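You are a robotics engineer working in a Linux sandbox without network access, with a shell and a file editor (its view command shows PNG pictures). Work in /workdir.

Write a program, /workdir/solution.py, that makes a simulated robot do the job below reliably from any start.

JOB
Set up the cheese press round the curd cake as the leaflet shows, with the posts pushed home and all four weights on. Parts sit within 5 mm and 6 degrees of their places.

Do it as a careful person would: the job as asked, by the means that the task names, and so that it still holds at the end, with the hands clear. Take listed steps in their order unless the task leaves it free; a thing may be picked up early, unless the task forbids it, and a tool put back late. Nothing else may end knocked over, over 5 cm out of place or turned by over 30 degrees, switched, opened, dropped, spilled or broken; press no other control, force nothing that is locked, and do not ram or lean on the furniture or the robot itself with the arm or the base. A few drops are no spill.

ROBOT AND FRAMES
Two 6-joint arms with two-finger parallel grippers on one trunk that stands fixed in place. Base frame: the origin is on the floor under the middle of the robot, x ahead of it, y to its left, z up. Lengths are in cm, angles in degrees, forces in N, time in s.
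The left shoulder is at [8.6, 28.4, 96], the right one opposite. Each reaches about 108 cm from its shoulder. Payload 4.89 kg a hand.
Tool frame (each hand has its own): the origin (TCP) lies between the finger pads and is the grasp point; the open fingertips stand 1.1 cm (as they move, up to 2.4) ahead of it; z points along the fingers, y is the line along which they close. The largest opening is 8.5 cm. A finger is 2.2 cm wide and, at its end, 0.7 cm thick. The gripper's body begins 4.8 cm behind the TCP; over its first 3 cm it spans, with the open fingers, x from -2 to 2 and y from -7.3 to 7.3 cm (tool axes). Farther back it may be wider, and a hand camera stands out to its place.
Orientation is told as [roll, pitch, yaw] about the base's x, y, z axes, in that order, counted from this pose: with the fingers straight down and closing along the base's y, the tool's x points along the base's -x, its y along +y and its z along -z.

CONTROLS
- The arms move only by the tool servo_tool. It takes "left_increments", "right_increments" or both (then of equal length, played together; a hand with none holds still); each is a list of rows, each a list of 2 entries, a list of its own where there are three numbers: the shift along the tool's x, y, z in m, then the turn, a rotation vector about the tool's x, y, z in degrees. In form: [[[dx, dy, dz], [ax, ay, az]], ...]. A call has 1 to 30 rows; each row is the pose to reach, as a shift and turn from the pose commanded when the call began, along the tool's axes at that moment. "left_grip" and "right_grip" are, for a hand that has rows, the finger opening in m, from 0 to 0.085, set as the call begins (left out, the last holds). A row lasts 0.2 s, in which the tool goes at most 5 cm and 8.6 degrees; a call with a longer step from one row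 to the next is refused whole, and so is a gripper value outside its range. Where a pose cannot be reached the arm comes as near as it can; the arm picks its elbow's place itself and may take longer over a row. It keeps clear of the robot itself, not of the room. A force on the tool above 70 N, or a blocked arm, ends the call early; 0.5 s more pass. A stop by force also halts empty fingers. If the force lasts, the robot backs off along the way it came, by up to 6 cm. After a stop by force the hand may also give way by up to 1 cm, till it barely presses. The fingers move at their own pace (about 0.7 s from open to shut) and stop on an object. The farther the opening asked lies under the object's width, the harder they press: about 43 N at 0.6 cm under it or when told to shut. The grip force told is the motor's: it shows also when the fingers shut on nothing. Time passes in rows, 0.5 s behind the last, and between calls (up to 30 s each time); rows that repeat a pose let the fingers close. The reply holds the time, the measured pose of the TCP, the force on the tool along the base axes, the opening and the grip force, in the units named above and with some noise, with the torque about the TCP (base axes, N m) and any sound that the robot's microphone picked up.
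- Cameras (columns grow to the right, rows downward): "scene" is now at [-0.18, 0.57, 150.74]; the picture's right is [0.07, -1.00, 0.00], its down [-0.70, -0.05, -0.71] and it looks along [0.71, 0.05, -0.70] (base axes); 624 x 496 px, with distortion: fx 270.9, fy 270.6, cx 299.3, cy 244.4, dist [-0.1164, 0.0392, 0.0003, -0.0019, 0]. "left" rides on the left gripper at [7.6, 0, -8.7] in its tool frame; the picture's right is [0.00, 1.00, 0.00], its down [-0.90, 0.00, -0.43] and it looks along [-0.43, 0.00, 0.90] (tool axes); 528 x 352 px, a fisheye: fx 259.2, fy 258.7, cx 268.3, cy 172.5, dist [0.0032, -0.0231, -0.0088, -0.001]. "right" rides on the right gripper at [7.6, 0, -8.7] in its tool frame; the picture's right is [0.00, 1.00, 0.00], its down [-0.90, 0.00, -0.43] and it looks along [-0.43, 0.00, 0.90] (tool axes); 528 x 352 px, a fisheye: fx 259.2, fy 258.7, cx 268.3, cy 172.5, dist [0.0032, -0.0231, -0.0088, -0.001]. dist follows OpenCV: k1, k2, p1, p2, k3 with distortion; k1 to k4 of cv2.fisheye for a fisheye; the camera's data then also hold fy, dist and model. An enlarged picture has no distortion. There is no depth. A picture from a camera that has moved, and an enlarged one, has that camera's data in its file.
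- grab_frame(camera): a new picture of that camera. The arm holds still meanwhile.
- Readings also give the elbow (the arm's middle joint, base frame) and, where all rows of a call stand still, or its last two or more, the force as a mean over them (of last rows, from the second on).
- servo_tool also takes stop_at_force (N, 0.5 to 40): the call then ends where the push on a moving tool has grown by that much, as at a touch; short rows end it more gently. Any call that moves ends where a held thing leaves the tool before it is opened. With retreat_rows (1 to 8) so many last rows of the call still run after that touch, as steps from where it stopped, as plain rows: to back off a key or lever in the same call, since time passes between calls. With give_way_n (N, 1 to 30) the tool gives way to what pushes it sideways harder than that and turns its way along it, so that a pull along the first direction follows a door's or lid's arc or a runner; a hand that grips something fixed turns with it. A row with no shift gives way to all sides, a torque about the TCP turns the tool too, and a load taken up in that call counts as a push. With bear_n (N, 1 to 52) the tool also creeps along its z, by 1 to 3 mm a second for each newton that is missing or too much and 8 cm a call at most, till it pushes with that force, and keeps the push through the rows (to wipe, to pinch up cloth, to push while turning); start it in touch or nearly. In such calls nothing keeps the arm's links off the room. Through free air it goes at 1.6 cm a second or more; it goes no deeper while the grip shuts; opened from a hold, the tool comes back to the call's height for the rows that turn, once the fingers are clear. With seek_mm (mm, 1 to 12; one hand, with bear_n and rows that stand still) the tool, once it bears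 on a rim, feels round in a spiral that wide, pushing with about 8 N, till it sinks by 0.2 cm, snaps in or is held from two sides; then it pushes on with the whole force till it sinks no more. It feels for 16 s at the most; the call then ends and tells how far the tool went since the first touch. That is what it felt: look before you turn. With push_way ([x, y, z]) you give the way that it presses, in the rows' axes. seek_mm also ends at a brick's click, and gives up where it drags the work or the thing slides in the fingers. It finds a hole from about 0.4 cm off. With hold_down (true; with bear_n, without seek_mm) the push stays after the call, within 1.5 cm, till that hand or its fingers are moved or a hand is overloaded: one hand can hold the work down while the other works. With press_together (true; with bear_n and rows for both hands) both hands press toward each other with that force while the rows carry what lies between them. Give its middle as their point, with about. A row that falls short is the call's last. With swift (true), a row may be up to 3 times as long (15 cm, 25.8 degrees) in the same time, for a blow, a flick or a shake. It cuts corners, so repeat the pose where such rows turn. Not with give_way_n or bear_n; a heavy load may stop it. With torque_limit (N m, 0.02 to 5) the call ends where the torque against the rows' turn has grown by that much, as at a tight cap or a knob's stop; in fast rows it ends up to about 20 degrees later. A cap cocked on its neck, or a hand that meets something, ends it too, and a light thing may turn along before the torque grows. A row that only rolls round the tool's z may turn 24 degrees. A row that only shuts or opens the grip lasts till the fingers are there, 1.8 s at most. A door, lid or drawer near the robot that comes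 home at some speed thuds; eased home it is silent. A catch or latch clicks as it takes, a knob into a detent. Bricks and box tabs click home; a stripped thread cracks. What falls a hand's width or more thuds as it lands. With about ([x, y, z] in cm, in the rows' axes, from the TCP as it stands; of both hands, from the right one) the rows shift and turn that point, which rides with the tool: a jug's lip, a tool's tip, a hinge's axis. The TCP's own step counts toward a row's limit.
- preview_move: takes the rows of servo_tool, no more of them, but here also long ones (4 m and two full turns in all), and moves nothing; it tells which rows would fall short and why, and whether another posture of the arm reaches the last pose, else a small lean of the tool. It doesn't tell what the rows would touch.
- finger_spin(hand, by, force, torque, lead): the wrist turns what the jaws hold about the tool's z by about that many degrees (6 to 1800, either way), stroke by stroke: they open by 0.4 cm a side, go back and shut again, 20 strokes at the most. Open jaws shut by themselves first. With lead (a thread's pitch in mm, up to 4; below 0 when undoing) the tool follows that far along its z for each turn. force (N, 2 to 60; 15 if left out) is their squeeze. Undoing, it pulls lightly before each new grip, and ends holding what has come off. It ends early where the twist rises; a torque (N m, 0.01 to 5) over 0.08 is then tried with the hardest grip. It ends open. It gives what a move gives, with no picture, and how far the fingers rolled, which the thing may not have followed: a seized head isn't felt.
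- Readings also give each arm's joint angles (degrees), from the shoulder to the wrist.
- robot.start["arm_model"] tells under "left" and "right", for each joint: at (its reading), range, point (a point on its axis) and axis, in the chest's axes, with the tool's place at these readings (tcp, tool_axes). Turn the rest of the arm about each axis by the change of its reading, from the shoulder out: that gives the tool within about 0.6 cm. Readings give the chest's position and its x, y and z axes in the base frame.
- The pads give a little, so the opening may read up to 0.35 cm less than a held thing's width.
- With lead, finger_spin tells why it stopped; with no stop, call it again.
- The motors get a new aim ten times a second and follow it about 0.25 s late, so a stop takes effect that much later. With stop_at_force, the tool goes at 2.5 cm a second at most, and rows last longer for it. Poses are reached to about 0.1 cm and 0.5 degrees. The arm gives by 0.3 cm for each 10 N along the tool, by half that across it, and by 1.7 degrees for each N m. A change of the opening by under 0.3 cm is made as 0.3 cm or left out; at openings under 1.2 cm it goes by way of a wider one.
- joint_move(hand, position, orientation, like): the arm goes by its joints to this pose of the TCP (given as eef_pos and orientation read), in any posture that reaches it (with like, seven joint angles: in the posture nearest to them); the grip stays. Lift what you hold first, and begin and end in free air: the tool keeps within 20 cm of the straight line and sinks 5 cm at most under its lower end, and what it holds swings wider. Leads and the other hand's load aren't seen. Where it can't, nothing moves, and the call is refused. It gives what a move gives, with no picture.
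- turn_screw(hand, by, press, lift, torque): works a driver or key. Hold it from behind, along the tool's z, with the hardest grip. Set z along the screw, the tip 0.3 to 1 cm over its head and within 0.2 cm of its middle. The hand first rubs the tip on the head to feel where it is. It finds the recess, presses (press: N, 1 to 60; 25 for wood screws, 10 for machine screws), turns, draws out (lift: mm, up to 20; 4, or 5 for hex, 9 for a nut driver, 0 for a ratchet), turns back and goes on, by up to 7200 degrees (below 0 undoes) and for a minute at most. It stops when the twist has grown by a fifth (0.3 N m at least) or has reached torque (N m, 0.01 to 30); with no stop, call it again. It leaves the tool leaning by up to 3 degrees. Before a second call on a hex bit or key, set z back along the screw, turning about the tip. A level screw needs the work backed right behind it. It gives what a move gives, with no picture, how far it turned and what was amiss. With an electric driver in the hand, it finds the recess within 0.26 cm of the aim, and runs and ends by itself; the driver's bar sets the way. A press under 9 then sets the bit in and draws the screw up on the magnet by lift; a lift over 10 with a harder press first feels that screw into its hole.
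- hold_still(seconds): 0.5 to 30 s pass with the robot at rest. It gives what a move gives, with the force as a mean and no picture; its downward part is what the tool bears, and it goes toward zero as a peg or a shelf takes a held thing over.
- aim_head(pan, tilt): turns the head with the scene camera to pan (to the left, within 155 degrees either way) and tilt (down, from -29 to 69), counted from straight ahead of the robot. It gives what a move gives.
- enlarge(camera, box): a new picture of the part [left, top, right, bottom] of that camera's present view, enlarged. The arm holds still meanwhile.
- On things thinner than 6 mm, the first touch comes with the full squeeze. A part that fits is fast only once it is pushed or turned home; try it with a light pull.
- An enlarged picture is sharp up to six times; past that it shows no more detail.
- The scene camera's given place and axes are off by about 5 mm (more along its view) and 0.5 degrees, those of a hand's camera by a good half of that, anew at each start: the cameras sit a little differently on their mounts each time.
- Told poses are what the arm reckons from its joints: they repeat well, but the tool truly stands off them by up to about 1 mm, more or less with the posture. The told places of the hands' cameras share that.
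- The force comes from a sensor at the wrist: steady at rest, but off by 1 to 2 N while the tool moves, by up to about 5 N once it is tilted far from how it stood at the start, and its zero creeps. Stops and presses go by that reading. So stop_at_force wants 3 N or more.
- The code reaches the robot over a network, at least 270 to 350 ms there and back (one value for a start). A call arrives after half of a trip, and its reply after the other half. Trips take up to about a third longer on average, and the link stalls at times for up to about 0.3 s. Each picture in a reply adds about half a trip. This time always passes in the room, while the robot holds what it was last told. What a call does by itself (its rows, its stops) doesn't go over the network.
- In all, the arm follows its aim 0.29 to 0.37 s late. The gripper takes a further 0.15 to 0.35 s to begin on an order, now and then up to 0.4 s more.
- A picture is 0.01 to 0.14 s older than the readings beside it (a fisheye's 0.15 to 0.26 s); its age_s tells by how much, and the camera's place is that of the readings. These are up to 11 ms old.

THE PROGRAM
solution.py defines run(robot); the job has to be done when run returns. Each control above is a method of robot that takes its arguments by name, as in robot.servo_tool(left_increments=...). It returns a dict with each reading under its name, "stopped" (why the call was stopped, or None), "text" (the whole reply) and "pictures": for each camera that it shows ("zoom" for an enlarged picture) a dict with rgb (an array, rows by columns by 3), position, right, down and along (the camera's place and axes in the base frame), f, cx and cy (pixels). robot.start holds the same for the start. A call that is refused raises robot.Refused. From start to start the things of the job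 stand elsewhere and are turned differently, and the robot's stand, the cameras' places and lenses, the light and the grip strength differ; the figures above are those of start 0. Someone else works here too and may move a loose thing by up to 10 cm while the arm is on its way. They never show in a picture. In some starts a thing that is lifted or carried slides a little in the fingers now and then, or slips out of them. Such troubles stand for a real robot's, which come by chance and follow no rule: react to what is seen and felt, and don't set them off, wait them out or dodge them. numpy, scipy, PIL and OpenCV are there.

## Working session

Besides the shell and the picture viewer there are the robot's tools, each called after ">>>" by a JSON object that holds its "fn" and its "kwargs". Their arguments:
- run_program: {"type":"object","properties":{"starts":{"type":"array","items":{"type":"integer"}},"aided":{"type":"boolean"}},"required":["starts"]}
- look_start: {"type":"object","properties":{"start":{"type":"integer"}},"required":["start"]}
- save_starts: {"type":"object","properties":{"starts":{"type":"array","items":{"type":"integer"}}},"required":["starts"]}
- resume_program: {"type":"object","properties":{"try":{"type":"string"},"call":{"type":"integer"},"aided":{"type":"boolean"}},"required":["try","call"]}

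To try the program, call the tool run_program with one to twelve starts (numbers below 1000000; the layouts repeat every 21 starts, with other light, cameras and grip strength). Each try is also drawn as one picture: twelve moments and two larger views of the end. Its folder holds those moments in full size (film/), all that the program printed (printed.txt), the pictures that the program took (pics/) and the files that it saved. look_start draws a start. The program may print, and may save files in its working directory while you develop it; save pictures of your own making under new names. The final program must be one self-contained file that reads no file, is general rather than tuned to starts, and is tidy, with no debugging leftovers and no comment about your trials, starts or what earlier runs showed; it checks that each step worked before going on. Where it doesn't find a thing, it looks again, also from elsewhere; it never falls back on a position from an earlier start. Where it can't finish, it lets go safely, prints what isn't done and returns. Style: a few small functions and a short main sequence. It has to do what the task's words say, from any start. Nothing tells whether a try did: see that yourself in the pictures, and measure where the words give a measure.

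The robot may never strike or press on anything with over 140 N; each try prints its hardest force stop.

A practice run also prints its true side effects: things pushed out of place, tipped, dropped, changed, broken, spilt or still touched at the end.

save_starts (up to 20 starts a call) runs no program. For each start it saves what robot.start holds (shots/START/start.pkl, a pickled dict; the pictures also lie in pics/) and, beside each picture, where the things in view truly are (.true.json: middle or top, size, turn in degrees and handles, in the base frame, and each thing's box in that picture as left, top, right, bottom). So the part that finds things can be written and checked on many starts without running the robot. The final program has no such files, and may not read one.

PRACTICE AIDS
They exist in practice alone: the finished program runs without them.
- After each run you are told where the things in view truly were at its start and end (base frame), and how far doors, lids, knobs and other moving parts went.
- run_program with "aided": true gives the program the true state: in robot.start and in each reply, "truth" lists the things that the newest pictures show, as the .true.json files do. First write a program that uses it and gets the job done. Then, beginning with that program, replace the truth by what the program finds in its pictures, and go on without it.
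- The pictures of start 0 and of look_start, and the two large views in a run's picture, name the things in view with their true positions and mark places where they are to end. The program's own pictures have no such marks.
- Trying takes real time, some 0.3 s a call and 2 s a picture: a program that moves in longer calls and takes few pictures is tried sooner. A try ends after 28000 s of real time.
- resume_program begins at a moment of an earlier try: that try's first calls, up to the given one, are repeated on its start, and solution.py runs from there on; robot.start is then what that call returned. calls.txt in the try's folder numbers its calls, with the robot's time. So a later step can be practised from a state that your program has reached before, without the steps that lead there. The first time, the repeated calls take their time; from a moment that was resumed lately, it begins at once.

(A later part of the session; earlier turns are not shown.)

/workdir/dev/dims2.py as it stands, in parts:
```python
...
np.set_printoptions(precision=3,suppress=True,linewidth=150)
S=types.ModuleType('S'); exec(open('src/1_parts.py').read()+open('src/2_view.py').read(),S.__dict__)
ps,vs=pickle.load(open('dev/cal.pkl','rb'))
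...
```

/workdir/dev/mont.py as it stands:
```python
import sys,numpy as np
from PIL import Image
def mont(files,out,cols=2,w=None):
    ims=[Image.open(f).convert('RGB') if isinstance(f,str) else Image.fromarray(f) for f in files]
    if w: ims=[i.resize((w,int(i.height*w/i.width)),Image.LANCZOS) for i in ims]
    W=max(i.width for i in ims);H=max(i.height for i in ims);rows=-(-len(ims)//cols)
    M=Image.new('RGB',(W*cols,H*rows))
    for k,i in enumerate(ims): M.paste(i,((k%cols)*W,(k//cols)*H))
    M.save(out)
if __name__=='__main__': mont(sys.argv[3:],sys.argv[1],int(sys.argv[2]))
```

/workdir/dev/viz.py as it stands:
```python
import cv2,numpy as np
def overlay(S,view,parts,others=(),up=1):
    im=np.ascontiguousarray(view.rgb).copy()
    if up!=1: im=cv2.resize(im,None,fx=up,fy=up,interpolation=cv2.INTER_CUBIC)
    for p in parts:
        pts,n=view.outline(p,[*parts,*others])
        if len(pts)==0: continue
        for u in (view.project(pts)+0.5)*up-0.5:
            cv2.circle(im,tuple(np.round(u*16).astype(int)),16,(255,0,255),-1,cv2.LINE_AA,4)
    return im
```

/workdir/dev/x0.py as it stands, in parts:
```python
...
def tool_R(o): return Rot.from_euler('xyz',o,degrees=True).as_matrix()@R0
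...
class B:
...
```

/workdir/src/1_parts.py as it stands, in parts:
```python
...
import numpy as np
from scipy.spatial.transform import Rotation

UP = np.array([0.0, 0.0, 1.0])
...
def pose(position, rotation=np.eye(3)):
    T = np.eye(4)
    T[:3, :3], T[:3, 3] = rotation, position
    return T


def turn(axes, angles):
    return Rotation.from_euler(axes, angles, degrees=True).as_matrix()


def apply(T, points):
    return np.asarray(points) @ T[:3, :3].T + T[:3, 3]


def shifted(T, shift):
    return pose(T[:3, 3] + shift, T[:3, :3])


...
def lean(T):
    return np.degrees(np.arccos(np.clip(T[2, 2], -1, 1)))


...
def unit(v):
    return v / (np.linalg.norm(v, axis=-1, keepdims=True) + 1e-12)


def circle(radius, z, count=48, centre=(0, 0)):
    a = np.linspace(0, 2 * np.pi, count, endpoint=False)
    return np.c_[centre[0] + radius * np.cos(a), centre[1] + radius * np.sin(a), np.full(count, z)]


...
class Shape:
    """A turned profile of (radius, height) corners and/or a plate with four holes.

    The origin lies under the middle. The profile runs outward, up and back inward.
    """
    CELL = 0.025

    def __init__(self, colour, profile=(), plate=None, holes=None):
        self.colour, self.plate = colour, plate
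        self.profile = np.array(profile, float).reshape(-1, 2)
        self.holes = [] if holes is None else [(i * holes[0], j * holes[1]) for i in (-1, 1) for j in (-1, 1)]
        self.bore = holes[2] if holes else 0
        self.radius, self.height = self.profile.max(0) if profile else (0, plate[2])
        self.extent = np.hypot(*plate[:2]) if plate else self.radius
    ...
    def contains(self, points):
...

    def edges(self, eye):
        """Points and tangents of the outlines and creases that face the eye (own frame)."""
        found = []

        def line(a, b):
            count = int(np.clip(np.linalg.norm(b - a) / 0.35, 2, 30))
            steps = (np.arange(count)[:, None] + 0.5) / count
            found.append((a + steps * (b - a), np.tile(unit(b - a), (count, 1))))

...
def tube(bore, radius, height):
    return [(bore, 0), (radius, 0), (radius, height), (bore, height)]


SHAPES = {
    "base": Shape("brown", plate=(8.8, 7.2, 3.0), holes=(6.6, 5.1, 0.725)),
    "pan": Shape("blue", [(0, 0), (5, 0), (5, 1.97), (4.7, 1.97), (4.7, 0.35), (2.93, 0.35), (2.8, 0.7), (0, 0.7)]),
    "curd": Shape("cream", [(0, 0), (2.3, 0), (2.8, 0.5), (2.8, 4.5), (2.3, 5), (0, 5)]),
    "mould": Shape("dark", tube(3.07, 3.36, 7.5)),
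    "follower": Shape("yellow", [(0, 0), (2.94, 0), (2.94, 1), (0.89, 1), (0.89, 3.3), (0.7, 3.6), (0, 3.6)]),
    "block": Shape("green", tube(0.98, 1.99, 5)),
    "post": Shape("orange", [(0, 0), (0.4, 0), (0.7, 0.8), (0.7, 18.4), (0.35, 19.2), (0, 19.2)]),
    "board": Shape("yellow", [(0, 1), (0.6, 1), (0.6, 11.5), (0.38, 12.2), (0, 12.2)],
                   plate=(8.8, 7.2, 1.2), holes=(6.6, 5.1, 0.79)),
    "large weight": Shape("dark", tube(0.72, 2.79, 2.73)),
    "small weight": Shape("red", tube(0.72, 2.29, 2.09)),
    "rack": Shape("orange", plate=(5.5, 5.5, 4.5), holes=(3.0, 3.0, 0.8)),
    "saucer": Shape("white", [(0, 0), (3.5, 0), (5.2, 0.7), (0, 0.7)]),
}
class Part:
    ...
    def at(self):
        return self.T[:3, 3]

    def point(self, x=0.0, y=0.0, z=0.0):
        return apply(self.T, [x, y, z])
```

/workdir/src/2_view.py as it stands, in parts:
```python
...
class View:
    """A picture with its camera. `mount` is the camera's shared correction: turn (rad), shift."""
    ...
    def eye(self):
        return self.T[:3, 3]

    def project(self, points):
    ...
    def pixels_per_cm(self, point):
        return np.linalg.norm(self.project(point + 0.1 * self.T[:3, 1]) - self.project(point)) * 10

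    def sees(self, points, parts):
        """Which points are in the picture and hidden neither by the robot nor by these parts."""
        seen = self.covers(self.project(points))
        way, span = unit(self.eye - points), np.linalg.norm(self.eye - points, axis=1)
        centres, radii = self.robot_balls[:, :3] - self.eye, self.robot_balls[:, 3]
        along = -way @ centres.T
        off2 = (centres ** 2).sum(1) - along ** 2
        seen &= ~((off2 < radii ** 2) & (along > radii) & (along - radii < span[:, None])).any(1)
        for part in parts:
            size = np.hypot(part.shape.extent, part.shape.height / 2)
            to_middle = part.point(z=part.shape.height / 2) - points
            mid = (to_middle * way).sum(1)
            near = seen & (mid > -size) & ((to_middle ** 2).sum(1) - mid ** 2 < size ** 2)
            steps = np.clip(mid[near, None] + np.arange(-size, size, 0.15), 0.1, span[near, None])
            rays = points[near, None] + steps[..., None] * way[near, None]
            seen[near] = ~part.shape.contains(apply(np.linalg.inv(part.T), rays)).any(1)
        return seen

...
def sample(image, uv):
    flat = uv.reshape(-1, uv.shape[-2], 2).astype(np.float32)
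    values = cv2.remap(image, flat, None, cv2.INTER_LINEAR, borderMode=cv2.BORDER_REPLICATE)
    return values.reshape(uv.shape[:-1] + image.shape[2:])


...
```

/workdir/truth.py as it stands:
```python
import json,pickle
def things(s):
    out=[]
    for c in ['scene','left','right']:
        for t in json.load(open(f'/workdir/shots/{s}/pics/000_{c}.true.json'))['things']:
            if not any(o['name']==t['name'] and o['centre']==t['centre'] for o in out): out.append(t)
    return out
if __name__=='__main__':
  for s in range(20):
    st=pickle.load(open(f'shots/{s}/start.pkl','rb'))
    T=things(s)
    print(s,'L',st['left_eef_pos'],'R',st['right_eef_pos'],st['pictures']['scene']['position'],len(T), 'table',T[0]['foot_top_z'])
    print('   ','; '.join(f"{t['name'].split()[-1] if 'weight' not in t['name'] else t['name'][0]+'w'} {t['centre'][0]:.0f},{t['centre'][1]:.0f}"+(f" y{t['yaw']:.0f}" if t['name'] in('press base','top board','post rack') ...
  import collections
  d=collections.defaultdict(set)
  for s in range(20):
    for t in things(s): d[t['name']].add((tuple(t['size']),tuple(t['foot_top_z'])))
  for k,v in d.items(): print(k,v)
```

```bash
cd /workdir; python3 - <<'E'
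import re
s=open('src/1_parts.py').read()
s=s.replace('holes=(6.6, 5.0, 0.74)','holes=(6.6, 5.1, 0.725)').replace('holes=(6.6, 5.0, 0.85)','holes=(6.6, 5.1, 0.79)')
s=s.replace('[(0, 0), (5, 0), (5, 2), (4.7, 2), (4.7, 0.3), (2.95, 0.3), (2.8, 0.7), (0, 0.7)]','[(0, 0), (5, 0), (5, 1.97), (4.7, 1.97), (4.7, 0.35), (2.93, 0.35), (2.8, 0.7), (0, 0.7)]')
s=s.replace('tube(3.1, 3.35, 7.5)','tube(3.07, 3.36, 7.5)')
s=s.replace('[(0, 0), (2.95, 0), (2.95, 1), (0.8, 1), (0.8, 3.2), (0.6, 3.6), (0, 3.6)]','[(0, 0), (2.94, 0), (2.94, 1), (0.89, 1), (0.89, 3.3), (0.7, 3.6), (0, 3.6)]')
s=s.replace('tube(0.95, 2, 5)','tube(0.98, 1.99, 5)').replace('(0.6, 11.6), (0.35, 12.2)','(0.6, 11.5), (0.38, 12.2)')
s=s.replace('tube(0.75, 2.8, 2.75)','tube(0.72, 2.79, 2.73)').replace('tube(0.75, 2.3, 2.1)','tube(0.72, 2.29, 2.09)')
open('src/1_parts.py','w').write(s)
E
cat > dev/lib.py <<'E'
import pickle,sys,numpy as np,types,glob,cv2
sys.path.insert(0,'/workdir'); sys.path.insert(0,'/workdir/dev')
from truth import things
from viz import overlay
from mont import mont
np.set_printoptions(precision=2,suppress=True,linewidth=170)
def load():
    S=types.ModuleType('S'); sys.modules['S']=S
    for f in sorted(glob.glob('/workdir/src/*.py')): exec(compile(open(f).read(),f,'exec'),S.__dict__)
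    return S
NM={'press base':'base','whey pan':'pan','curd cake':'curd','cheese mould':'mould','pusher block':'block','top board':'board','press post':'post','post rack':'rack','curd saucer':'saucer'}
def start(s): return pickle.load(open(f'/workdir/shots/{s}/start.pkl','rb'))
def true_parts(S,T):
    ps=[S.Part(NM.get(t['name'],t['name']),S.pose([*t['centre'][:2],t['centre'][2]-t['size'][2]/2 if t['tilt'] else t['foot_top_z'][0]],S.turn('z',t['yaw']))) for t in T]
    posts=[p for p in ps if p.kind=='post']
    if len(posts)==4 and not any(p.kind=='rack' for p in ps):
        ps.append(S.Part('rack',S.pose([*np.mean([p.at[:2] for p in posts],0),74],posts[0].T[:3,:3])))
    return ps
E
cat > dev/ortho.py <<'E'
from lib import *
S=load()
ims=[]
for s in range(20):
    v=S.View(start(s)['pictures']['scene'],np.zeros(6),np.zeros((0,4)))
    X,Y=np.meshgrid(np.arange(150,50,-.5),np.arange(90,-80,-.5),indexing='ij')
    im=S.sample(v.rgb,v.project(np.stack([X,Y,np.full_like(X,74)],-1))).copy()
    for x in (60,80,100,110,120): cv2.line(im,(0,(150-x)*2),(12,(150-x)*2),(255,0,255)); cv2.putText(im,str(x),(14,(150-x)*2+4),0,.33,(255,0,255))
    cv2.line(im,(0,80),(340,80),(255,0,255))
    for y in (80,60,40,20,0,-20,-40,-60): cv2.putText(im,str(y),((90-y)*2-6,196),0,.33,(255,0,255))
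    cv2.putText(im,str(s),(3,14),0,.5,(255,0,0),2)
    ims.append(im)
mont(ims,'/workdir/pics/a.png',5)
E
cd dev; python3 ortho.py
```

```text
(no output)
```

View /workdir/pics/a.png

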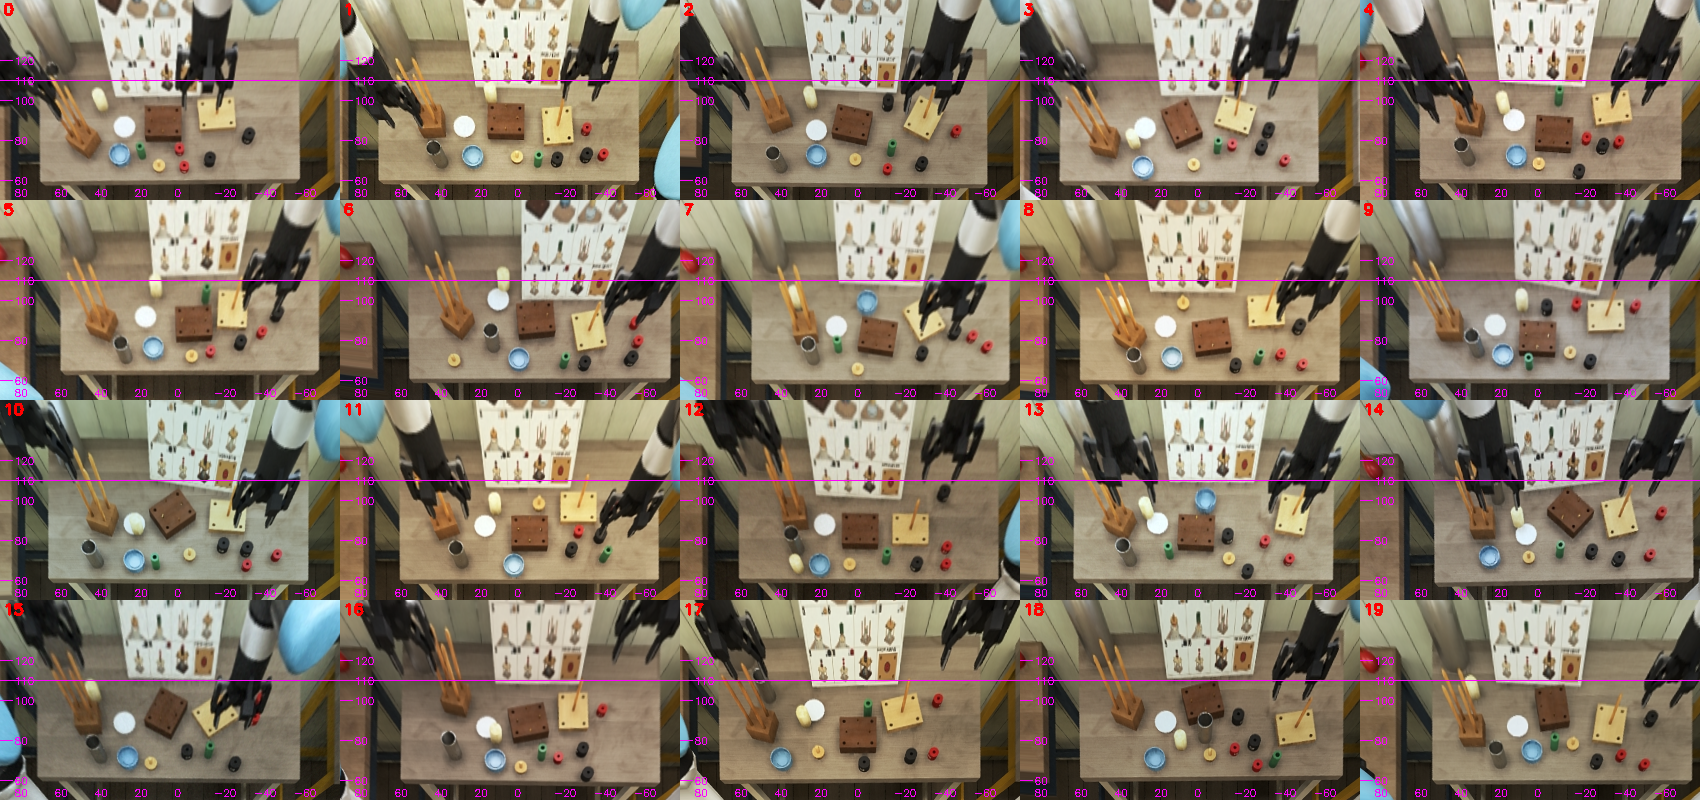

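```bash
cd /workdir; python3 - <<'E'
s=open('src/1_parts.py').read()
a=s.index('    CELL = 0.025'); b=s.index('    def edges(self, eye)')
s=s[:a]+'''    CELL, FAR = 0.025, 9.0

    def __init__(self, colour, profile=(), plate=None, holes=None):
        self.colour, self.plate = colour, plate
        self.profile = np.array(profile, float).reshape(-1, 2)
        self.holes = [(i * holes[0], j * holes[1]) for i in (-1, 1) for j in (-1, 1)] if holes else []
        self.bore = holes[2] if holes else 0
        self.radius, self.height = self.profile.max(0) if profile else (0, plate[2])
        self.extent = np.hypot(*plate[:2]) if plate else self.radius
        if profile:
            size = np.array([self.height + 2 * self.FAR, self.radius + self.FAR]) / self.CELL
            solid = np.zeros(size.astype(int), np.uint8)
            cv2.fillPoly(solid, [np.round((self.profile + [0, self.FAR]) / self.CELL).astype(np.int32)], 1)
            outside, inside = (cv2.distanceTransform(m, cv2.DIST_L2, 0) for m in (1 - solid, solid))
            self.field = (outside - inside) * self.CELL

    def distance(self, points):
        """Signed distance of points (own frame) from the surface, up to FAR."""
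        distance = np.full(points.shape[:-1], self.FAR)
        if len(self.profile):
            row = np.clip((points[..., 2] + self.FAR) / self.CELL + 0.5, 0, len(self.field) - 1)
            col = np.minimum(np.hypot(points[..., 0], points[..., 1]) / self.CELL + 0.5, self.field.shape[1] - 1)
            distance = self.field[row.astype(int), col.astype(int)]
        if self.plate:
            half = np.array(self.plate) * [1, 1, 0.5]
            beyond = np.abs(points - half * UP) - half
            box = np.linalg.norm(np.maximum(beyond, 0), axis=-1) + np.minimum(beyond.max(-1), 0)
            distance = np.minimum(distance, box)
        return distance

    def skin(self):
        """Points spread over the outside."""
        if self.plate:
            x, y, z = self.plate
            return np.array(list(itertools.product(np.linspace(-x, x, 9), np.linspace(-y, y, 8), [0, z])))
        heights = np.linspace(0, self.height, int(self.height / 2) + 2)
        return np.vstack([circle(self.radius, z, int(4 + 3 * self.radius)) for z in heights] + [[0, 0, 0]])

'''+s[b:]
s=s.replace('''        return apply(self.T, [x, y, z])
''','''        return apply(self.T, [x, y, z])

    def distance(self, points):
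        return self.shape.distance(apply(np.linalg.inv(self.T), points))
''')
s=s.replace('''    "saucer":''','''    "leaflet": Shape("white", plate=(15.3, 21.5, 0.1)),
    "saucer":''')
open('src/1_parts.py','w').write(s)
s=open('src/2_view.py').read()
s=s.replace("seen[near] = ~part.shape.contains(apply(np.linalg.inv(part.T), rays)).any(1)","seen[near] = (part.distance(rays) > -0.06).all(1)")
open('src/2_view.py','w').write(s)
E
cat > src/4_arm.py <<'E'

# ---------------------------------------------------------------- the arms

FINGERS_DOWN = np.diag([-1.0, 1.0, -1.0])


def attitude(azimuth, tilt):
    """Fingers tilted from straight down toward the azimuth, with the camera on the upper side."""
    return turn("ZY", [azimuth, -tilt]) @ FINGERS_DOWN @ turn("z", 180)


def fingertip(gap):
    """How far the fingertips stand ahead of the TCP."""
    return np.interp(gap, [1.4, 3.0, 5.6, 7.0, 8.5], [2.43, 2.38, 2.08, 1.7, 1.1])


def hand_balls(gap):
    """Balls (x, y, z, radius) that fill the gripper and its camera, in the tool frame."""
    y, z = gap / 2, fingertip(gap)
    half = [(0.72, y + 0.36, z - 0.38, 0.4), (0, y + 0.36, z - 0.38, 0.4), (0.45, y + 0.7, z - 1.2, 0.7),
            (0.3, y + 0.82, z - 2.2, 0.85), (0.3, y + 0.82, z - 3.2, 0.85), (0, 1, -6.8, 2), (0, 2.2, -8.8, 2)]
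    half += list(np.linspace((1, y + 1.1, z - 4.5, 0.9), (1.1, 1.4, -8.2, 0.9), 4)[:3])
    half += list(np.linspace((0.7, y + 2.5, z - 5.2, 1.1), (0.7, 5.7 + 0.1 * gap, -8.4, 1.2), 4))
    balls = [np.multiply(b, [i, j, 1, 1]) for b in half for i in ((-1, 1) if b[0] else (1,)) for j in (-1, 1)]
    balls += [(*p, 1.4) for p in circle(2.6, -11.7, 8)]
    return np.array(balls + [(0, 0, -14.3, 4), (-4.3, 0, -9.8, 1.9), (-4.3, 0, -11.2, 1.9),
                             (8.1, 0, -10.3, 2), (5.3, 0, -11.6, 1)])


def between(A, B, shares):
    """Poses on the straight way from A to B."""
    shares = np.asarray(shares, float)[:, None]
    twist = Rotation.from_matrix(A[:3, :3].T @ B[:3, :3]).as_rotvec()
    poses = np.tile(np.eye(4), (len(shares), 1, 1))
    poses[:, :3, :3] = A[:3, :3] @ Rotation.from_rotvec(shares * twist).as_matrix()
    poses[:, :3, 3] = A[:3, 3] + shares * (B[:3, 3] - A[:3, 3])
    return poses


def separation(A, B):
    """Distance and angle between two poses."""
    return np.linalg.norm(B[:3, 3] - A[:3, 3]), np.degrees(Rotation.from_matrix(A[:3, :3].T @ B[:3, :3]).magnitude())


class Linkage:
    """An arm's geometry, in the posture with the elbow up."""

    def __init__(self, model, chest):
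        points, across = np.array(model["point"]), np.array(model["axis"][1])
        self.origin = chest + points[0]
        self.sides = (points - points[0]) @ across
        flat = points - self.sides[:, None] * across
        self.upper, self.fore, self.wrist = np.linalg.norm(np.diff(flat[2:6], axis=0), axis=1)[[0, 1, 2]]
        self.wrist = abs((points[6] - points[5]) @ model["axis"][5])
        self.tool = abs((np.array(model["tcp"]) - points[5]) @ np.array(model["tool_axes"])[2])
        self.roll_limit = model["range"][6][1]

    def solve(self, poses):
        """For tool poses: spare reach (below 0: not reached), the last joint's angle, balls round the links."""
        x, z = poses[:, :3, 0], poses[:, :3, 2]
        hand = poses[:, :3, 3] - self.tool * z - self.origin
        span = np.maximum(np.hypot(hand[:, 0], hand[:, 1]), 20)
        a = np.arctan2(hand[:, 1], hand[:, 0]) - np.arcsin(self.sides[5] / span)
        ahead, across = np.c_[np.cos(a), np.sin(a), 0 * a], np.c_[-np.sin(a), np.cos(a), 0 * a]
        axis = unit(np.cross(z, across))
        wrist = hand - self.wrist * axis - self.sides[5] * across
        length = np.linalg.norm(wrist, axis=1)
        opening = np.arccos(np.clip((self.upper ** 2 + length ** 2 - self.fore ** 2) / (2 * self.upper * length), -1, 1))
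        rise = (np.arcsin(wrist[:, 2] / length) + opening)[:, None]
        elbow = self.upper * (np.cos(rise) * ahead + np.sin(rise) * UP)
        roll = np.degrees(np.arctan2((np.cross(-axis, x) * z).sum(1), -(axis * x).sum(1)))
        fine = ((np.abs(roll) < self.roll_limit - 3) & (np.abs((z * across).sum(1)) < 0.9) & (length > 30)
                & ((axis * ahead).sum(1) > -0.2))
        spare = np.where(fine, self.upper + self.fore - 0.3 - length, -1)
        outward = -np.sign(self.sides[5]) * across
        shoulder, joint = self.sides[1] * across, hand - self.wrist * axis
        links = [(shoulder, elbow + shoulder, 5.8, 7), (elbow + shoulder, elbow, 6.2, 3), (elbow, wrist, 4.4, 11),
                 (wrist + 2 * outward, joint, 4.6, 5), (joint - 2.5 * axis, hand, 4.6, 5),
                 (hand - 2.5 * z, hand + 7 * z, 4.6, 4)]
        centres = np.concatenate([np.linspace(p, q, n, axis=1) for p, q, _, n in links], 1) + self.origin
        radii = np.concatenate([[r] * n for _, _, r, n in links])
        return spare, roll, centres, radii

    def balls(self, poses, carried, padding=0.0):
        """Centres and radii of the links' balls and of balls that ride on the tool."""
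        centres, radii = self.solve(poses)[2:]
        riding = carried[:, :3] @ poses[:, :3, :3].transpose(0, 2, 1) + poses[:, None, :3, 3]
        return np.concatenate([centres, riding], 1), np.r_[radii + padding, carried[:, 3]]

E
cat > dev/armchk.py <<'E'
from lib import *
import x0
S=load()
ims=[]
for s in (2,10):
    st=start(s); v=S.View(st['pictures']['scene'],np.zeros(6),np.zeros((0,4)))
    im=cv2.resize(v.rgb,None,fx=2,fy=2,interpolation=cv2.INTER_CUBIC)
    for h in('left','right'):
        L=S.Linkage(st['arm_model'][h],np.array(st['chest position'])); print({k:v for k,v in vars(L).items()})
        T=S.pose(st[h+'_eef_pos'],x0.tool_R(st[h+'_orientation']))[None]
        sp,roll,c,r=L.solve(T); print(sp,roll,st[h+'_joint angles'],c[0,9],st[h+'_elbow'])
        c,r=L.balls(T,S.hand_balls(8.5))
        for p,q in zip(c[0],r):
            if p[0]>25: cv2.circle(im,tuple((v.project(p)*2+.5).astype(int)),int(2*q*v.pixels_per_cm(p)),(255,0,255),1)
    ims.append(im[:620])
mont(ims,'/workdir/pics/a.png',1)
E
cd dev; python3 armchk.py
```

```text
{'origin': array([ 6.01, 42.  , 96.01]), 'sides': array([  0.  , -13.81, -13.81,  -0.7 ,  -0.7 , -13.4 , -13.39]), 'upper': np.float64(42.49920470752378), 'fore': np.float64(39.19822816125398), 'wrist': np.float64(10.000507), 'tool': np.float64(24.195594000000003), 'roll_limit': 175.0}
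[27.17] [11.79] [-11.9, 7.5, 0.0, 96.9, 104.3, 90.0, -11.8] [ 11.38  43.13 138.15] [11.51, 42.41, 138.1]
{'origin': array([  6.01, -42.  ,  96.01]), 'sides': array([ 0.  , 13.8 , 13.8 ,  0.7 ,  0.7 , 13.39, 13.41]), 'upper': np.float64(42.49472192384296), 'fore': np.float64(39.196185653463935), 'wrist': np.float64(9.997515), 'tool': np.float64(24.207181999999996), 'roll_limit': 175.0}
[25.09] [12.64] [12.6, 3.2, 0.0, 93.0, 96.2, 90.0, 12.6] [  8.33 -41.48 138.44] [8.11, -40.8, 138.4]
{'origin': array([ 6., 42., 96.]), 'sides': array([  0. , -13.8, -13.8,  -0.7,  -0.7, -13.4, -13.4]), 'upper': np.float64(42.503277362655176), 'fore': np.float64(39.205347825909826), 'wrist': np.float64(10.004900000000005), 'tool': np.float64(24.20584), 'roll_limit': 175.0}
[24.71] [4.45] [-4.5, 4.2, 0.0, 92.2, 96.5, 90.0, -4.4] [  9.1   42.24 138.39] [9.22, 41.51, 138.39]
{'origin': array([  6., -42.,  96.]), 'sides': array([ 0. , 13.8, 13.8,  0.7,  0.7, 13.4, 13.4]), 'upper': np.float64(42.50015152470135), 'fore': np.float64(39.200756355596106), 'wrist': np.float64(10.005611999999998), 'tool': np.float64(24.201913), 'roll_limit': 175.0}
[30.05] [8.69] [8.8, 0.2, 0.0, 102.2, 102.4, 90.0, 8.7] [  6.13 -41.98 138.5 ] [6.0, -41.29, 138.49]
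```

View /workdir/pics/a.png

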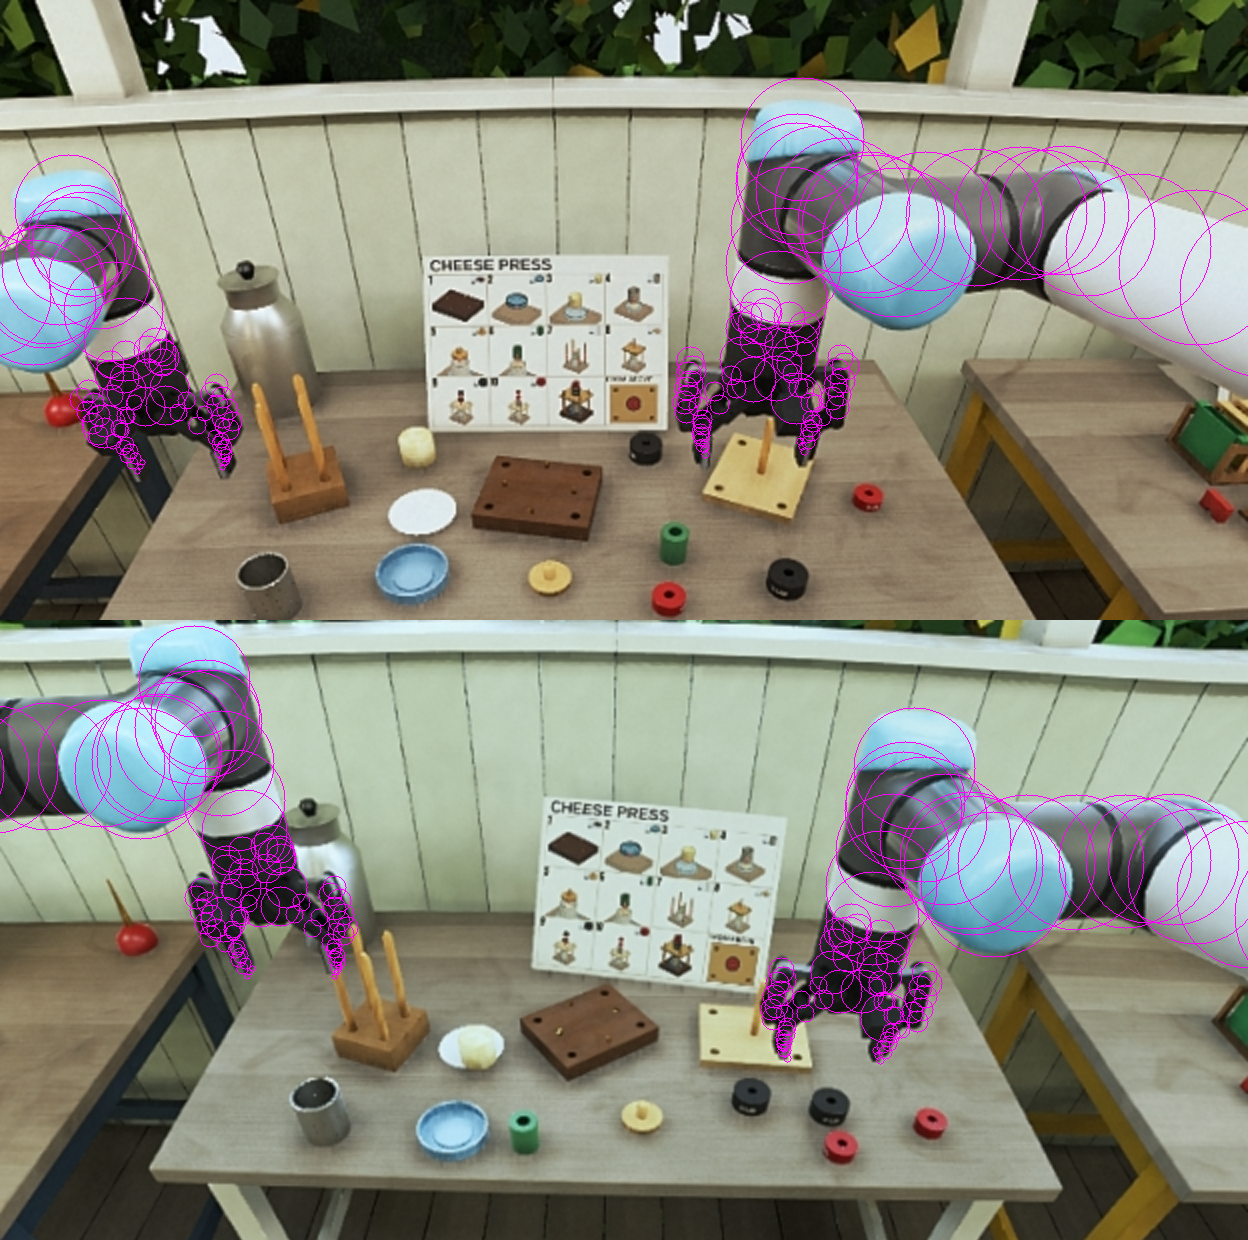

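```bash
cd /workdir; python3 - <<'E'
s=open('src/4_arm.py').read()
s=s.replace('''        self.upper, self.fore, self.wrist = np.linalg.norm(np.diff(flat[2:6], axis=0), axis=1)[[0, 1, 2]]
''','''        self.upper, self.fore = np.linalg.norm(np.diff(flat[2:5], axis=0), axis=1)
''')
s=s.replace('''        outward = -np.sign(self.sides[5]) * across
        shoulder, joint = self.sides[1] * across, hand - self.wrist * axis
        links = [(shoulder, elbow + shoulder, 5.8, 7), (elbow + shoulder, elbow, 6.2, 3), (elbow, wrist, 4.4, 11),
                 (wrist + 2 * outward, joint, 4.6, 5), (joint - 2.5 * axis, hand, 4.6, 5),
                 (hand - 2.5 * z, hand + 7 * z, 4.6, 4)]
''','''        shoulder, offset, joint = self.sides[1] * across, self.sides[3] * across, hand - self.wrist * axis
        links = [(shoulder, elbow + shoulder, 5.8, 7), (elbow + shoulder, elbow, 6.2, 3),
                 (elbow + offset, wrist + offset, 4.4, 14), (wrist - 2 * offset, joint, 4.4, 6),
                 (joint - 2.5 * axis, hand, 4.4, 6), (hand - 2.5 * z, hand + 7 * z, 4.3, 5)]
''')
open('src/4_arm.py','w').write(s)
s=open('src/1_parts.py').read()
s=s.replace("plate=None, holes=None):\n        self.colour, self.plate = colour, plate","plate=None, holes=None, studs=()):\n        self.colour, self.plate, self.studs = colour, plate, studs")
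s=s.replace('''            distance = np.minimum(distance, box)
''','''            distance = np.minimum(distance, box)
        for stud in self.studs:
            distance = np.minimum(distance, np.linalg.norm(points - stud, axis=-1) - 0.65)
''')
s=s.replace("holes=(6.6, 5.1, 0.725))","holes=(6.6, 5.1, 0.725), studs=circle(5.5, 3.45, 4))")
s=s.replace("from scipy.spatial.transform","from scipy.sparse.csgraph import dijkstra\nfrom scipy.spatial.transform")
open('src/1_parts.py','w').write(s)
E
cat > src/5_plan.py <<'E'

# ---------------------------------------------------------------- planning

# Width between the fingers, height of their lowest corner on the part, and distance from its middle.
GRIPS = {"pan": (0.3, 0.75, 4.85), "curd": (5.6, 1.8, 0), "mould": (6.72, 4.0, 0), "follower": (1.78, 1.5, 0),
         "block": (3.98, 2.3, 0), "post": (1.4, 14.6, 0), "board": (1.2, 7.6, 0),
         "large weight": (5.58, 0.3, 0), "small weight": (4.58, 0.3, 0)}
TILTS = (15, 24, 32, 39, 46, 53, 60)
LIFT = 7.0
MARGIN = 1.0


def opening(kind, play=1.7):
    return min(GRIPS[kind][0] + play, 8.5)


def grasps(kind):
    """Tool poses in the part's frame, with their style (tilt, side) and azimuth."""
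    width, low, reach = GRIPS[kind]
    found = []
    for tilt, side, azimuth in itertools.product(TILTS, {-reach, reach}, range(0, 360, 6)):
        R = attitude(azimuth, tilt)
        height = low + 1.3 * abs(R[2, 2]) + 1.1 * abs(R[2, 0])
        found.append((pose(height * UP + side * R[:, 1] - (fingertip(width) - 1.3) * R[:, 2], R), tilt, side, azimuth))
    return [np.array(column) for column in zip(*found)]


def carried_balls(kind, grasp):
    """The hand's balls together with the skin of the part that it holds (grasp: the tool in the part's frame)."""
    skin = apply(np.linalg.inv(grasp), SHAPES[kind].skin())
    return np.vstack([hand_balls(GRIPS[kind][0]), np.c_[skin, np.zeros(len(skin))]])


class Room:
    """What an arm has to keep clear of: the table, the things on it and whatever stands behind them."""

    def __init__(self, table, back, parts):
        self.table, self.back, self.parts = table, back, list(parts)

    def without(self, *parts):
        return Room(self.table, self.back, [p for p in self.parts if p not in parts])

    def plus(self, *parts):
        return Room(self.table, self.back, [*self.parts, *parts])

    def clearance(self, arm, poses, balls):
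        """The least gap to anything at each tool pose, up to 3; -1 where the pose is out of reach."""
        least = np.where(arm.solve(poses)[0] > 0, 3.0, -1.0)
        reached = least > 0
        centres, radii = arm.balls(poses[reached], balls, padding=0.3)
        gaps = np.minimum(centres[..., 2] - self.table + 1.5 * (radii < 1), self.back - centres[..., 0]) - radii
        for part in self.parts:
            middle = part.point(z=part.shape.height / 2)
            size = np.hypot(part.shape.extent, part.shape.height / 2) + 3
            near = ((centres - middle) ** 2).sum(-1) < (size + radii) ** 2
            distance = np.full(near.shape, np.inf)
            distance[near] = part.distance(centres[near])
            gaps = np.minimum(gaps, distance - radii)
        least[reached] = np.minimum(gaps.min(1), 3.0)
        return least

    def is_free(self, arm, A, B, balls, margin=MARGIN):
        distance, angle = separation(A, B)
        poses = between(A, B, np.linspace(0, 1, int(distance / 1.2 + angle / 3) + 3))
        allowed = margin
        return (self.clearance(arm, poses, balls) >= allowed).all()

    def route(self, arm, start, goal, balls):
        """The shortest free way found from start to goal, as a list of poses, or None."""
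        margin = min(MARGIN, *(self.clearance(arm, np.array([start, goal]), balls) - 0.15))
        if margin < -0.5:
            return None
        if self.is_free(arm, start, goal, balls, margin):
            return [goal]
        rng = np.random.default_rng(0)
        nodes = between(start, goal, np.clip(rng.uniform(-0.2, 1.2, 300), 0, 1))
        nodes[:, :3, 3] += rng.normal([-4, 0, 0], [8, 8, 0], (300, 3)) + rng.uniform(0, 22, (300, 1)) * UP
        nodes[:, :3, :3] = turn("z", rng.normal(0, 8, (300, 1))) @ nodes[:, :3, :3]
        nodes = np.concatenate([[shifted(T, rise * UP) for T in (start, goal) for rise in (3, 7, 12, 18)], nodes])
        nodes = np.concatenate([[start, goal], nodes[self.clearance(arm, nodes, balls) > 1.5][:70]])
        cost = np.linalg.norm(nodes[:, None, :3, 3] - nodes[:, :3, 3], axis=2) + 4
        cost[0, 1] = cost[1, 0] = np.inf
        checked = set()
        while len(checked) < 250:
            length, before = dijkstra(cost, indices=0, return_predecessors=True)
            if np.isinf(length[1]):
                break
            way = [1]
            while way[0] != 0:
                way.insert(0, before[way[0]])
            for a, b in zip(way, way[1:]):
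                if (a, b) not in checked:
                    checked.add((a, b))
                    if not self.is_free(arm, nodes[a], nodes[b], balls, margin):
                        cost[a, b] = cost[b, a] = np.inf
                        break
            else:
                return [nodes[k] for k in way[1:]]
        return None


def stance_costs(room, arm, part, tools, rise):
    """How awkward each tool pose on the part is, when it is entered and left from `rise` above; inf if unfit."""
    room, balls = room.plus(part), hand_balls(opening(part.kind))
    gap, spare = np.full(len(tools), 3.0), np.full(len(tools), 6.0)
    for height in np.linspace(0, rise, int(rise / 2.5) + 2):
        fit_so_far = gap > 0.3
        poses = tools[fit_so_far] + pose(height * UP) - np.eye(4)
        own = Room(-np.inf, np.inf, [part]).clearance(arm, poses, balls)
        rest = room.without(part).clearance(arm, poses, balls)
        gap[fit_so_far] = np.minimum(gap[fit_so_far], np.where(own > 0.3, rest, -1))
        spare[fit_so_far] = np.minimum(spare[fit_so_far], arm.solve(poses)[0])
    roll = np.abs(arm.solve(tools)[1])
    cost = 3 / np.maximum(gap, 0.1) + 2 / (np.maximum(spare, 0) + 0.5) + 6 / np.maximum(arm.roll_limit - 3 - roll, 1)
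    return np.where(gap > 0.3, cost + (180 - roll) / 90, np.inf)


class Plan:
    """One arm takes a part with the tool at `grasp` (part's frame) and sets it down at `goal`."""

    def __init__(self, arm, grasp, goal, cost):
        self.arm, self.grasp, self.goal, self.cost = arm, grasp, goal, cost


def plan_move(room, arms, part, goal, rise):
    """The best way to bring the part to the goal, which is entered from `rise` above, or None."""
    room = room.without(part)
    local, tilt, side, azimuth = grasps(part.kind)
    alike = (tilt[:, None] == tilt) & (side[:, None] == side)
    if part.shape.plate:
        alike &= (azimuth[:, None] - azimuth) % 180 == 0
    options = []
    for arm in arms:
        taking = stance_costs(room, arm, part, part.T @ local, LIFT)
        setting = stance_costs(room, arm, Part(part.kind, goal), goal @ local, rise)
        twist = np.abs(arm.solve(part.T @ local)[1][:, None] - arm.solve(goal @ local)[1])
        cost = np.where(alike & (twist < 150), taking[:, None] + setting + twist / 150 + abs(tilt - 39) / 15, np.inf)
        best = cost.argmin(1)
        options += [(cost[i, j], i, j, arm) for i, j in enumerate(best) if np.isfinite(cost[i, j])]
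    for cost, i, j, arm in sorted(options, key=lambda option: option[0])[:40:3]:
        take, leave = shifted(part.T @ local[i], LIFT * UP), shifted(goal @ local[j], rise * UP)
        if room.route(arm, take, leave, carried_balls(part.kind, local[i])):
            return Plan(arm, local[i], goal @ local[j] @ np.linalg.inv(local[i]), cost)
    return None

E
cat > dev/plantest.py <<'E'
from lib import *
import time
S=load()
LEAF={0:(102,11),1:(106,1),2:(104,-1),3:(102,1),4:(107,-3),5:(111,-8),6:(100,-22),7:(108,-10),8:(104,6),9:(105,-9),10:(107,-6),11:(107,-4),12:(102,2),13:(109,-6),14:(106,-11),15:(111,3),16:(109,-9),17:(108,4),18:(109,-2),19:(108,0)}
STEPS=[('pan',3,4.1),('curd',3.7,5),('mould',3.35,8.7),('follower',8.7,10.85),('block',9.7,12.3)]+[('post',.8,3)]*4+[('board',14.7,20),('large weight',15.9,26.9),('large weight',18.63,26.9),('small weight',21.36,26.9),('small weight',23.45,26.9)]
for s in map(int,sys.argv[1:]):
    st=start(s); parts=true_parts(S,things(s))
    R=S.turn('y',-58); parts.append(S.Part('leaflet',S.pose(np.array([*LEAF[s],74])+15.3*R[:,0],R)))
    arms=[S.Linkage(st['arm_model'][h],np.array(st['chest position'])) for h in('left','right')]
    room=S.Room(74,200,parts); base=[p for p in parts if p.kind=='base'][0]
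    done=set(); holes=sorted(base.shape.holes,key=lambda h:-base.point(*h)[0]); out=[];t0=time.time()
    for kind,z,entry in STEPS:
        xy=holes.pop(0) if kind=='post' else (0,0)
        goal=base.T@S.pose([*xy,z])
        c=sorted([p for p in parts if p.kind==kind and p not in done],key=lambda p:p.at[0])
        for p in c:
            pl=S.plan_move(room,arms,p,goal,entry-z+2)
            if pl: break
        done.add(p); 
        if pl:
            p.T=pl.goal; out.append(f"{kind[:2]}:{'LR'[arms.index(pl.arm)]}{180-S.lean(pl.grasp):.0f}/{pl.cost:.1f}")
        else: p.T=goal; out.append(kind.upper()+'!!!')
    print(s,' '.join(out),round(time.time()-t0),flush=True)
E
cd dev; export OMP_NUM_THREADS=1; (python3 plantest.py 0 1 2 3 4 5 6 7 8 9 > /tmp/p1 2>&1 &  python3 plantest.py 10 11 12 13 14 15 16 17 18 19 >/tmp/p2 2>&1; wait); cat /tmp/p1 /tmp/p2
```

```text
0 pa:R39/6.4 cu:L39/7.2 mo:L39/5.2 fo:R32/13.3 bl:L39/4.9 po:L39/4.1 po:L39/3.8 po:L39/3.8 po:L39/3.8 bo:R39/4.1 la:R39/6.8 la:R39/5.4 sm:R39/6.6 sm:L39/5.7 4
1 pa:R39/6.4 cu:L39/5.8 mo:L39/5.0 fo:L32/13.3 bl:L39/4.9 po:L39/4.1 po:L39/3.8 po:L39/4.1 po:L39/3.8 bo:R39/5.3 la:L39/6.8 la:L39/5.5 sm:R39/6.6 sm:R39/5.7 4
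2 pa:L39/6.4 cu:L39/5.4 mo:L39/5.0 fo:L32/13.3 bl:L39/4.9 po:L39/3.9 po:L39/3.9 po:L39/3.9 po:L39/3.8 bo:R24/8.7 la:L39/6.8 la:R39/5.5 sm:L39/6.6 sm:R39/5.7 4
3 pa:R39/6.4 cu:L39/5.3 mo:L39/5.1 fo:L32/13.3 bl:L39/4.9 po:L39/3.9 po:L39/3.8 po:L39/3.8 po:L39/3.8 bo:R39/5.2 la:R39/6.8 la:R39/5.4 sm:R39/6.6 sm:L39/5.7 4
4 pa:R39/6.4 cu:L39/5.3 mo:L39/5.0 fo:L32/13.3 bl:R39/4.9 po:L39/3.9 po:L39/3.8 po:L39/3.9 po:L39/3.8 bo:R39/4.3 la:R39/6.8 la:R39/6.1 sm:R39/6.6 sm:R39/5.7 4
5 pa:R39/6.4 cu:L39/6.2 mo:R39/5.0 fo:R32/13.3 bl:R39/5.1 po:L39/4.9 po:L39/3.8 po:L39/3.9 po:L39/3.8 BOARD!!! la:R39/6.8 la:R39/5.4 sm:R39/6.6 sm:R39/5.7 3
6 pa:R39/6.4 cu:L46/11.3 mo:R39/5.0 fo:L32/13.3 bl:R39/4.9 po:L39/4.7 po:L39/3.8 po:L39/3.8 po:L39/3.8 bo:R39/5.1 la:R39/6.8 la:R39/5.4 sm:R39/6.6 sm:R39/5.7 4
7 pa:R39/6.5 cu:L39/6.0 mo:L39/5.0 fo:R32/13.3 bl:L39/4.9 po:L39/4.0 po:L39/3.9 po:L39/4.0 po:L39/3.8 bo:R39/4.4 la:R39/6.8 la:R39/5.4 sm:R39/6.6 sm:R39/5.7 4
8 pa:R39/6.4 cu:L15/8.6 mo:R39/5.0 fo:L32/13.4 bl:R39/4.9 po:L39/4.1 po:L39/3.8 po:L39/3.8 po:L39/3.8 bo:R39/4.0 la:R39/6.8 la:R39/5.4 sm:R39/6.6 sm:R39/5.7 4
9 pa:L39/6.4 cu:L39/5.3 mo:L39/5.0 fo:L32/13.3 bl:R39/4.9 po:L39/3.9 po:L39/3.8 po:L39/3.9 po:L39/3.8 bo:R39/4.2 la:R39/6.8 la:R39/7.8 sm:R39/6.6 sm:R39/5.7 4
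10 pa:R39/6.4 cu:L39/5.3 mo:L39/5.0 fo:L32/13.3 bl:R39/4.9 po:L39/4.5 po:L39/3.8 po:L39/3.9 po:L39/3.8 bo:R39/4.2 la:R39/7.0 la:L39/5.4 sm:L39/6.6 sm:R39/5.7 4
11 pa:R39/6.4 cu:L39/5.3 mo:R39/5.0 fo:R32/13.3 bl:R39/4.9 po:L39/3.9 po:L39/3.9 po:L39/3.9 po:L39/3.8 bo:R39/4.0 la:R39/6.8 la:R39/5.4 sm:R39/6.6 sm:R39/5.7 4
12 pa:R39/6.4 cu:R39/5.3 mo:L39/5.0 fo:R32/13.3 bl:R39/4.9 po:L39/3.9 po:L39/3.8 po:L39/4.0 po:L39/3.8 bo:R39/4.0 la:L39/6.8 la:R39/5.4 sm:R39/6.6 sm:R39/5.7 4
13 pa:L39/6.6 cu:L39/5.9 mo:L39/5.0 fo:R32/13.3 bl:L39/4.9 po:L39/4.1 po:L39/3.8 po:L39/3.8 po:L39/3.8 bo:R39/5.2 la:R39/6.8 la:R39/5.4 sm:R39/6.6 sm:R39/5.7 4
14 pa:R39/6.4 cu:R39/5.6 mo:L53/8.0 fo:R32/13.3 bl:R39/4.9 po:L60/8.2 po:L39/3.9 po:L53/5.9 po:L39/3.8 bo:R39/4.0 la:R39/6.8 la:R39/5.4 sm:R39/6.6 sm:R39/5.7 4
15 pa:L39/6.4 cu:L15/8.7 mo:L39/5.0 fo:L32/13.3 bl:L39/4.9 po:L39/4.1 po:L39/3.8 po:L39/4.1 po:L39/3.8 bo:R39/4.1 la:L39/6.8 la:L39/5.4 sm:R39/6.7 sm:R39/5.8 4
16 pa:R39/6.4 cu:L39/5.4 mo:L39/5.0 fo:R32/13.3 bl:R39/4.9 po:L39/4.6 po:L39/3.8 po:L39/4.0 po:L39/3.8 BOARD!!! la:R39/6.8 la:R39/5.4 sm:L39/6.6 sm:R39/5.7 4
17 pa:L39/6.4 cu:L39/5.3 mo:L15/7.2 fo:R32/13.3 bl:L24/6.9 po:L39/4.0 po:L39/3.8 po:L39/3.9 po:L39/3.8 bo:R39/4.2 la:R39/6.8 la:R39/5.4 sm:R39/6.6 sm:R39/5.7 4
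18 pa:L39/6.4 cu:L39/5.3 mo:R39/5.0 fo:R32/13.3 bl:L39/4.9 po:L53/6.0 po:L39/3.8 po:L39/4.0 po:L39/3.8 bo:R39/4.2 la:R39/6.9 la:R39/5.5 sm:R39/6.7 sm:R39/5.8 3
19 pa:R39/6.4 cu:L39/6.1 mo:R39/5.0 fo:R32/13.3 bl:R39/4.9 po:L60/6.8 po:L39/4.2 po:L39/4.0 po:L39/3.8 bo:R39/3.8 la:R39/6.8 la:R39/5.4 sm:R39/6.6 sm:R39/5.7 3
```

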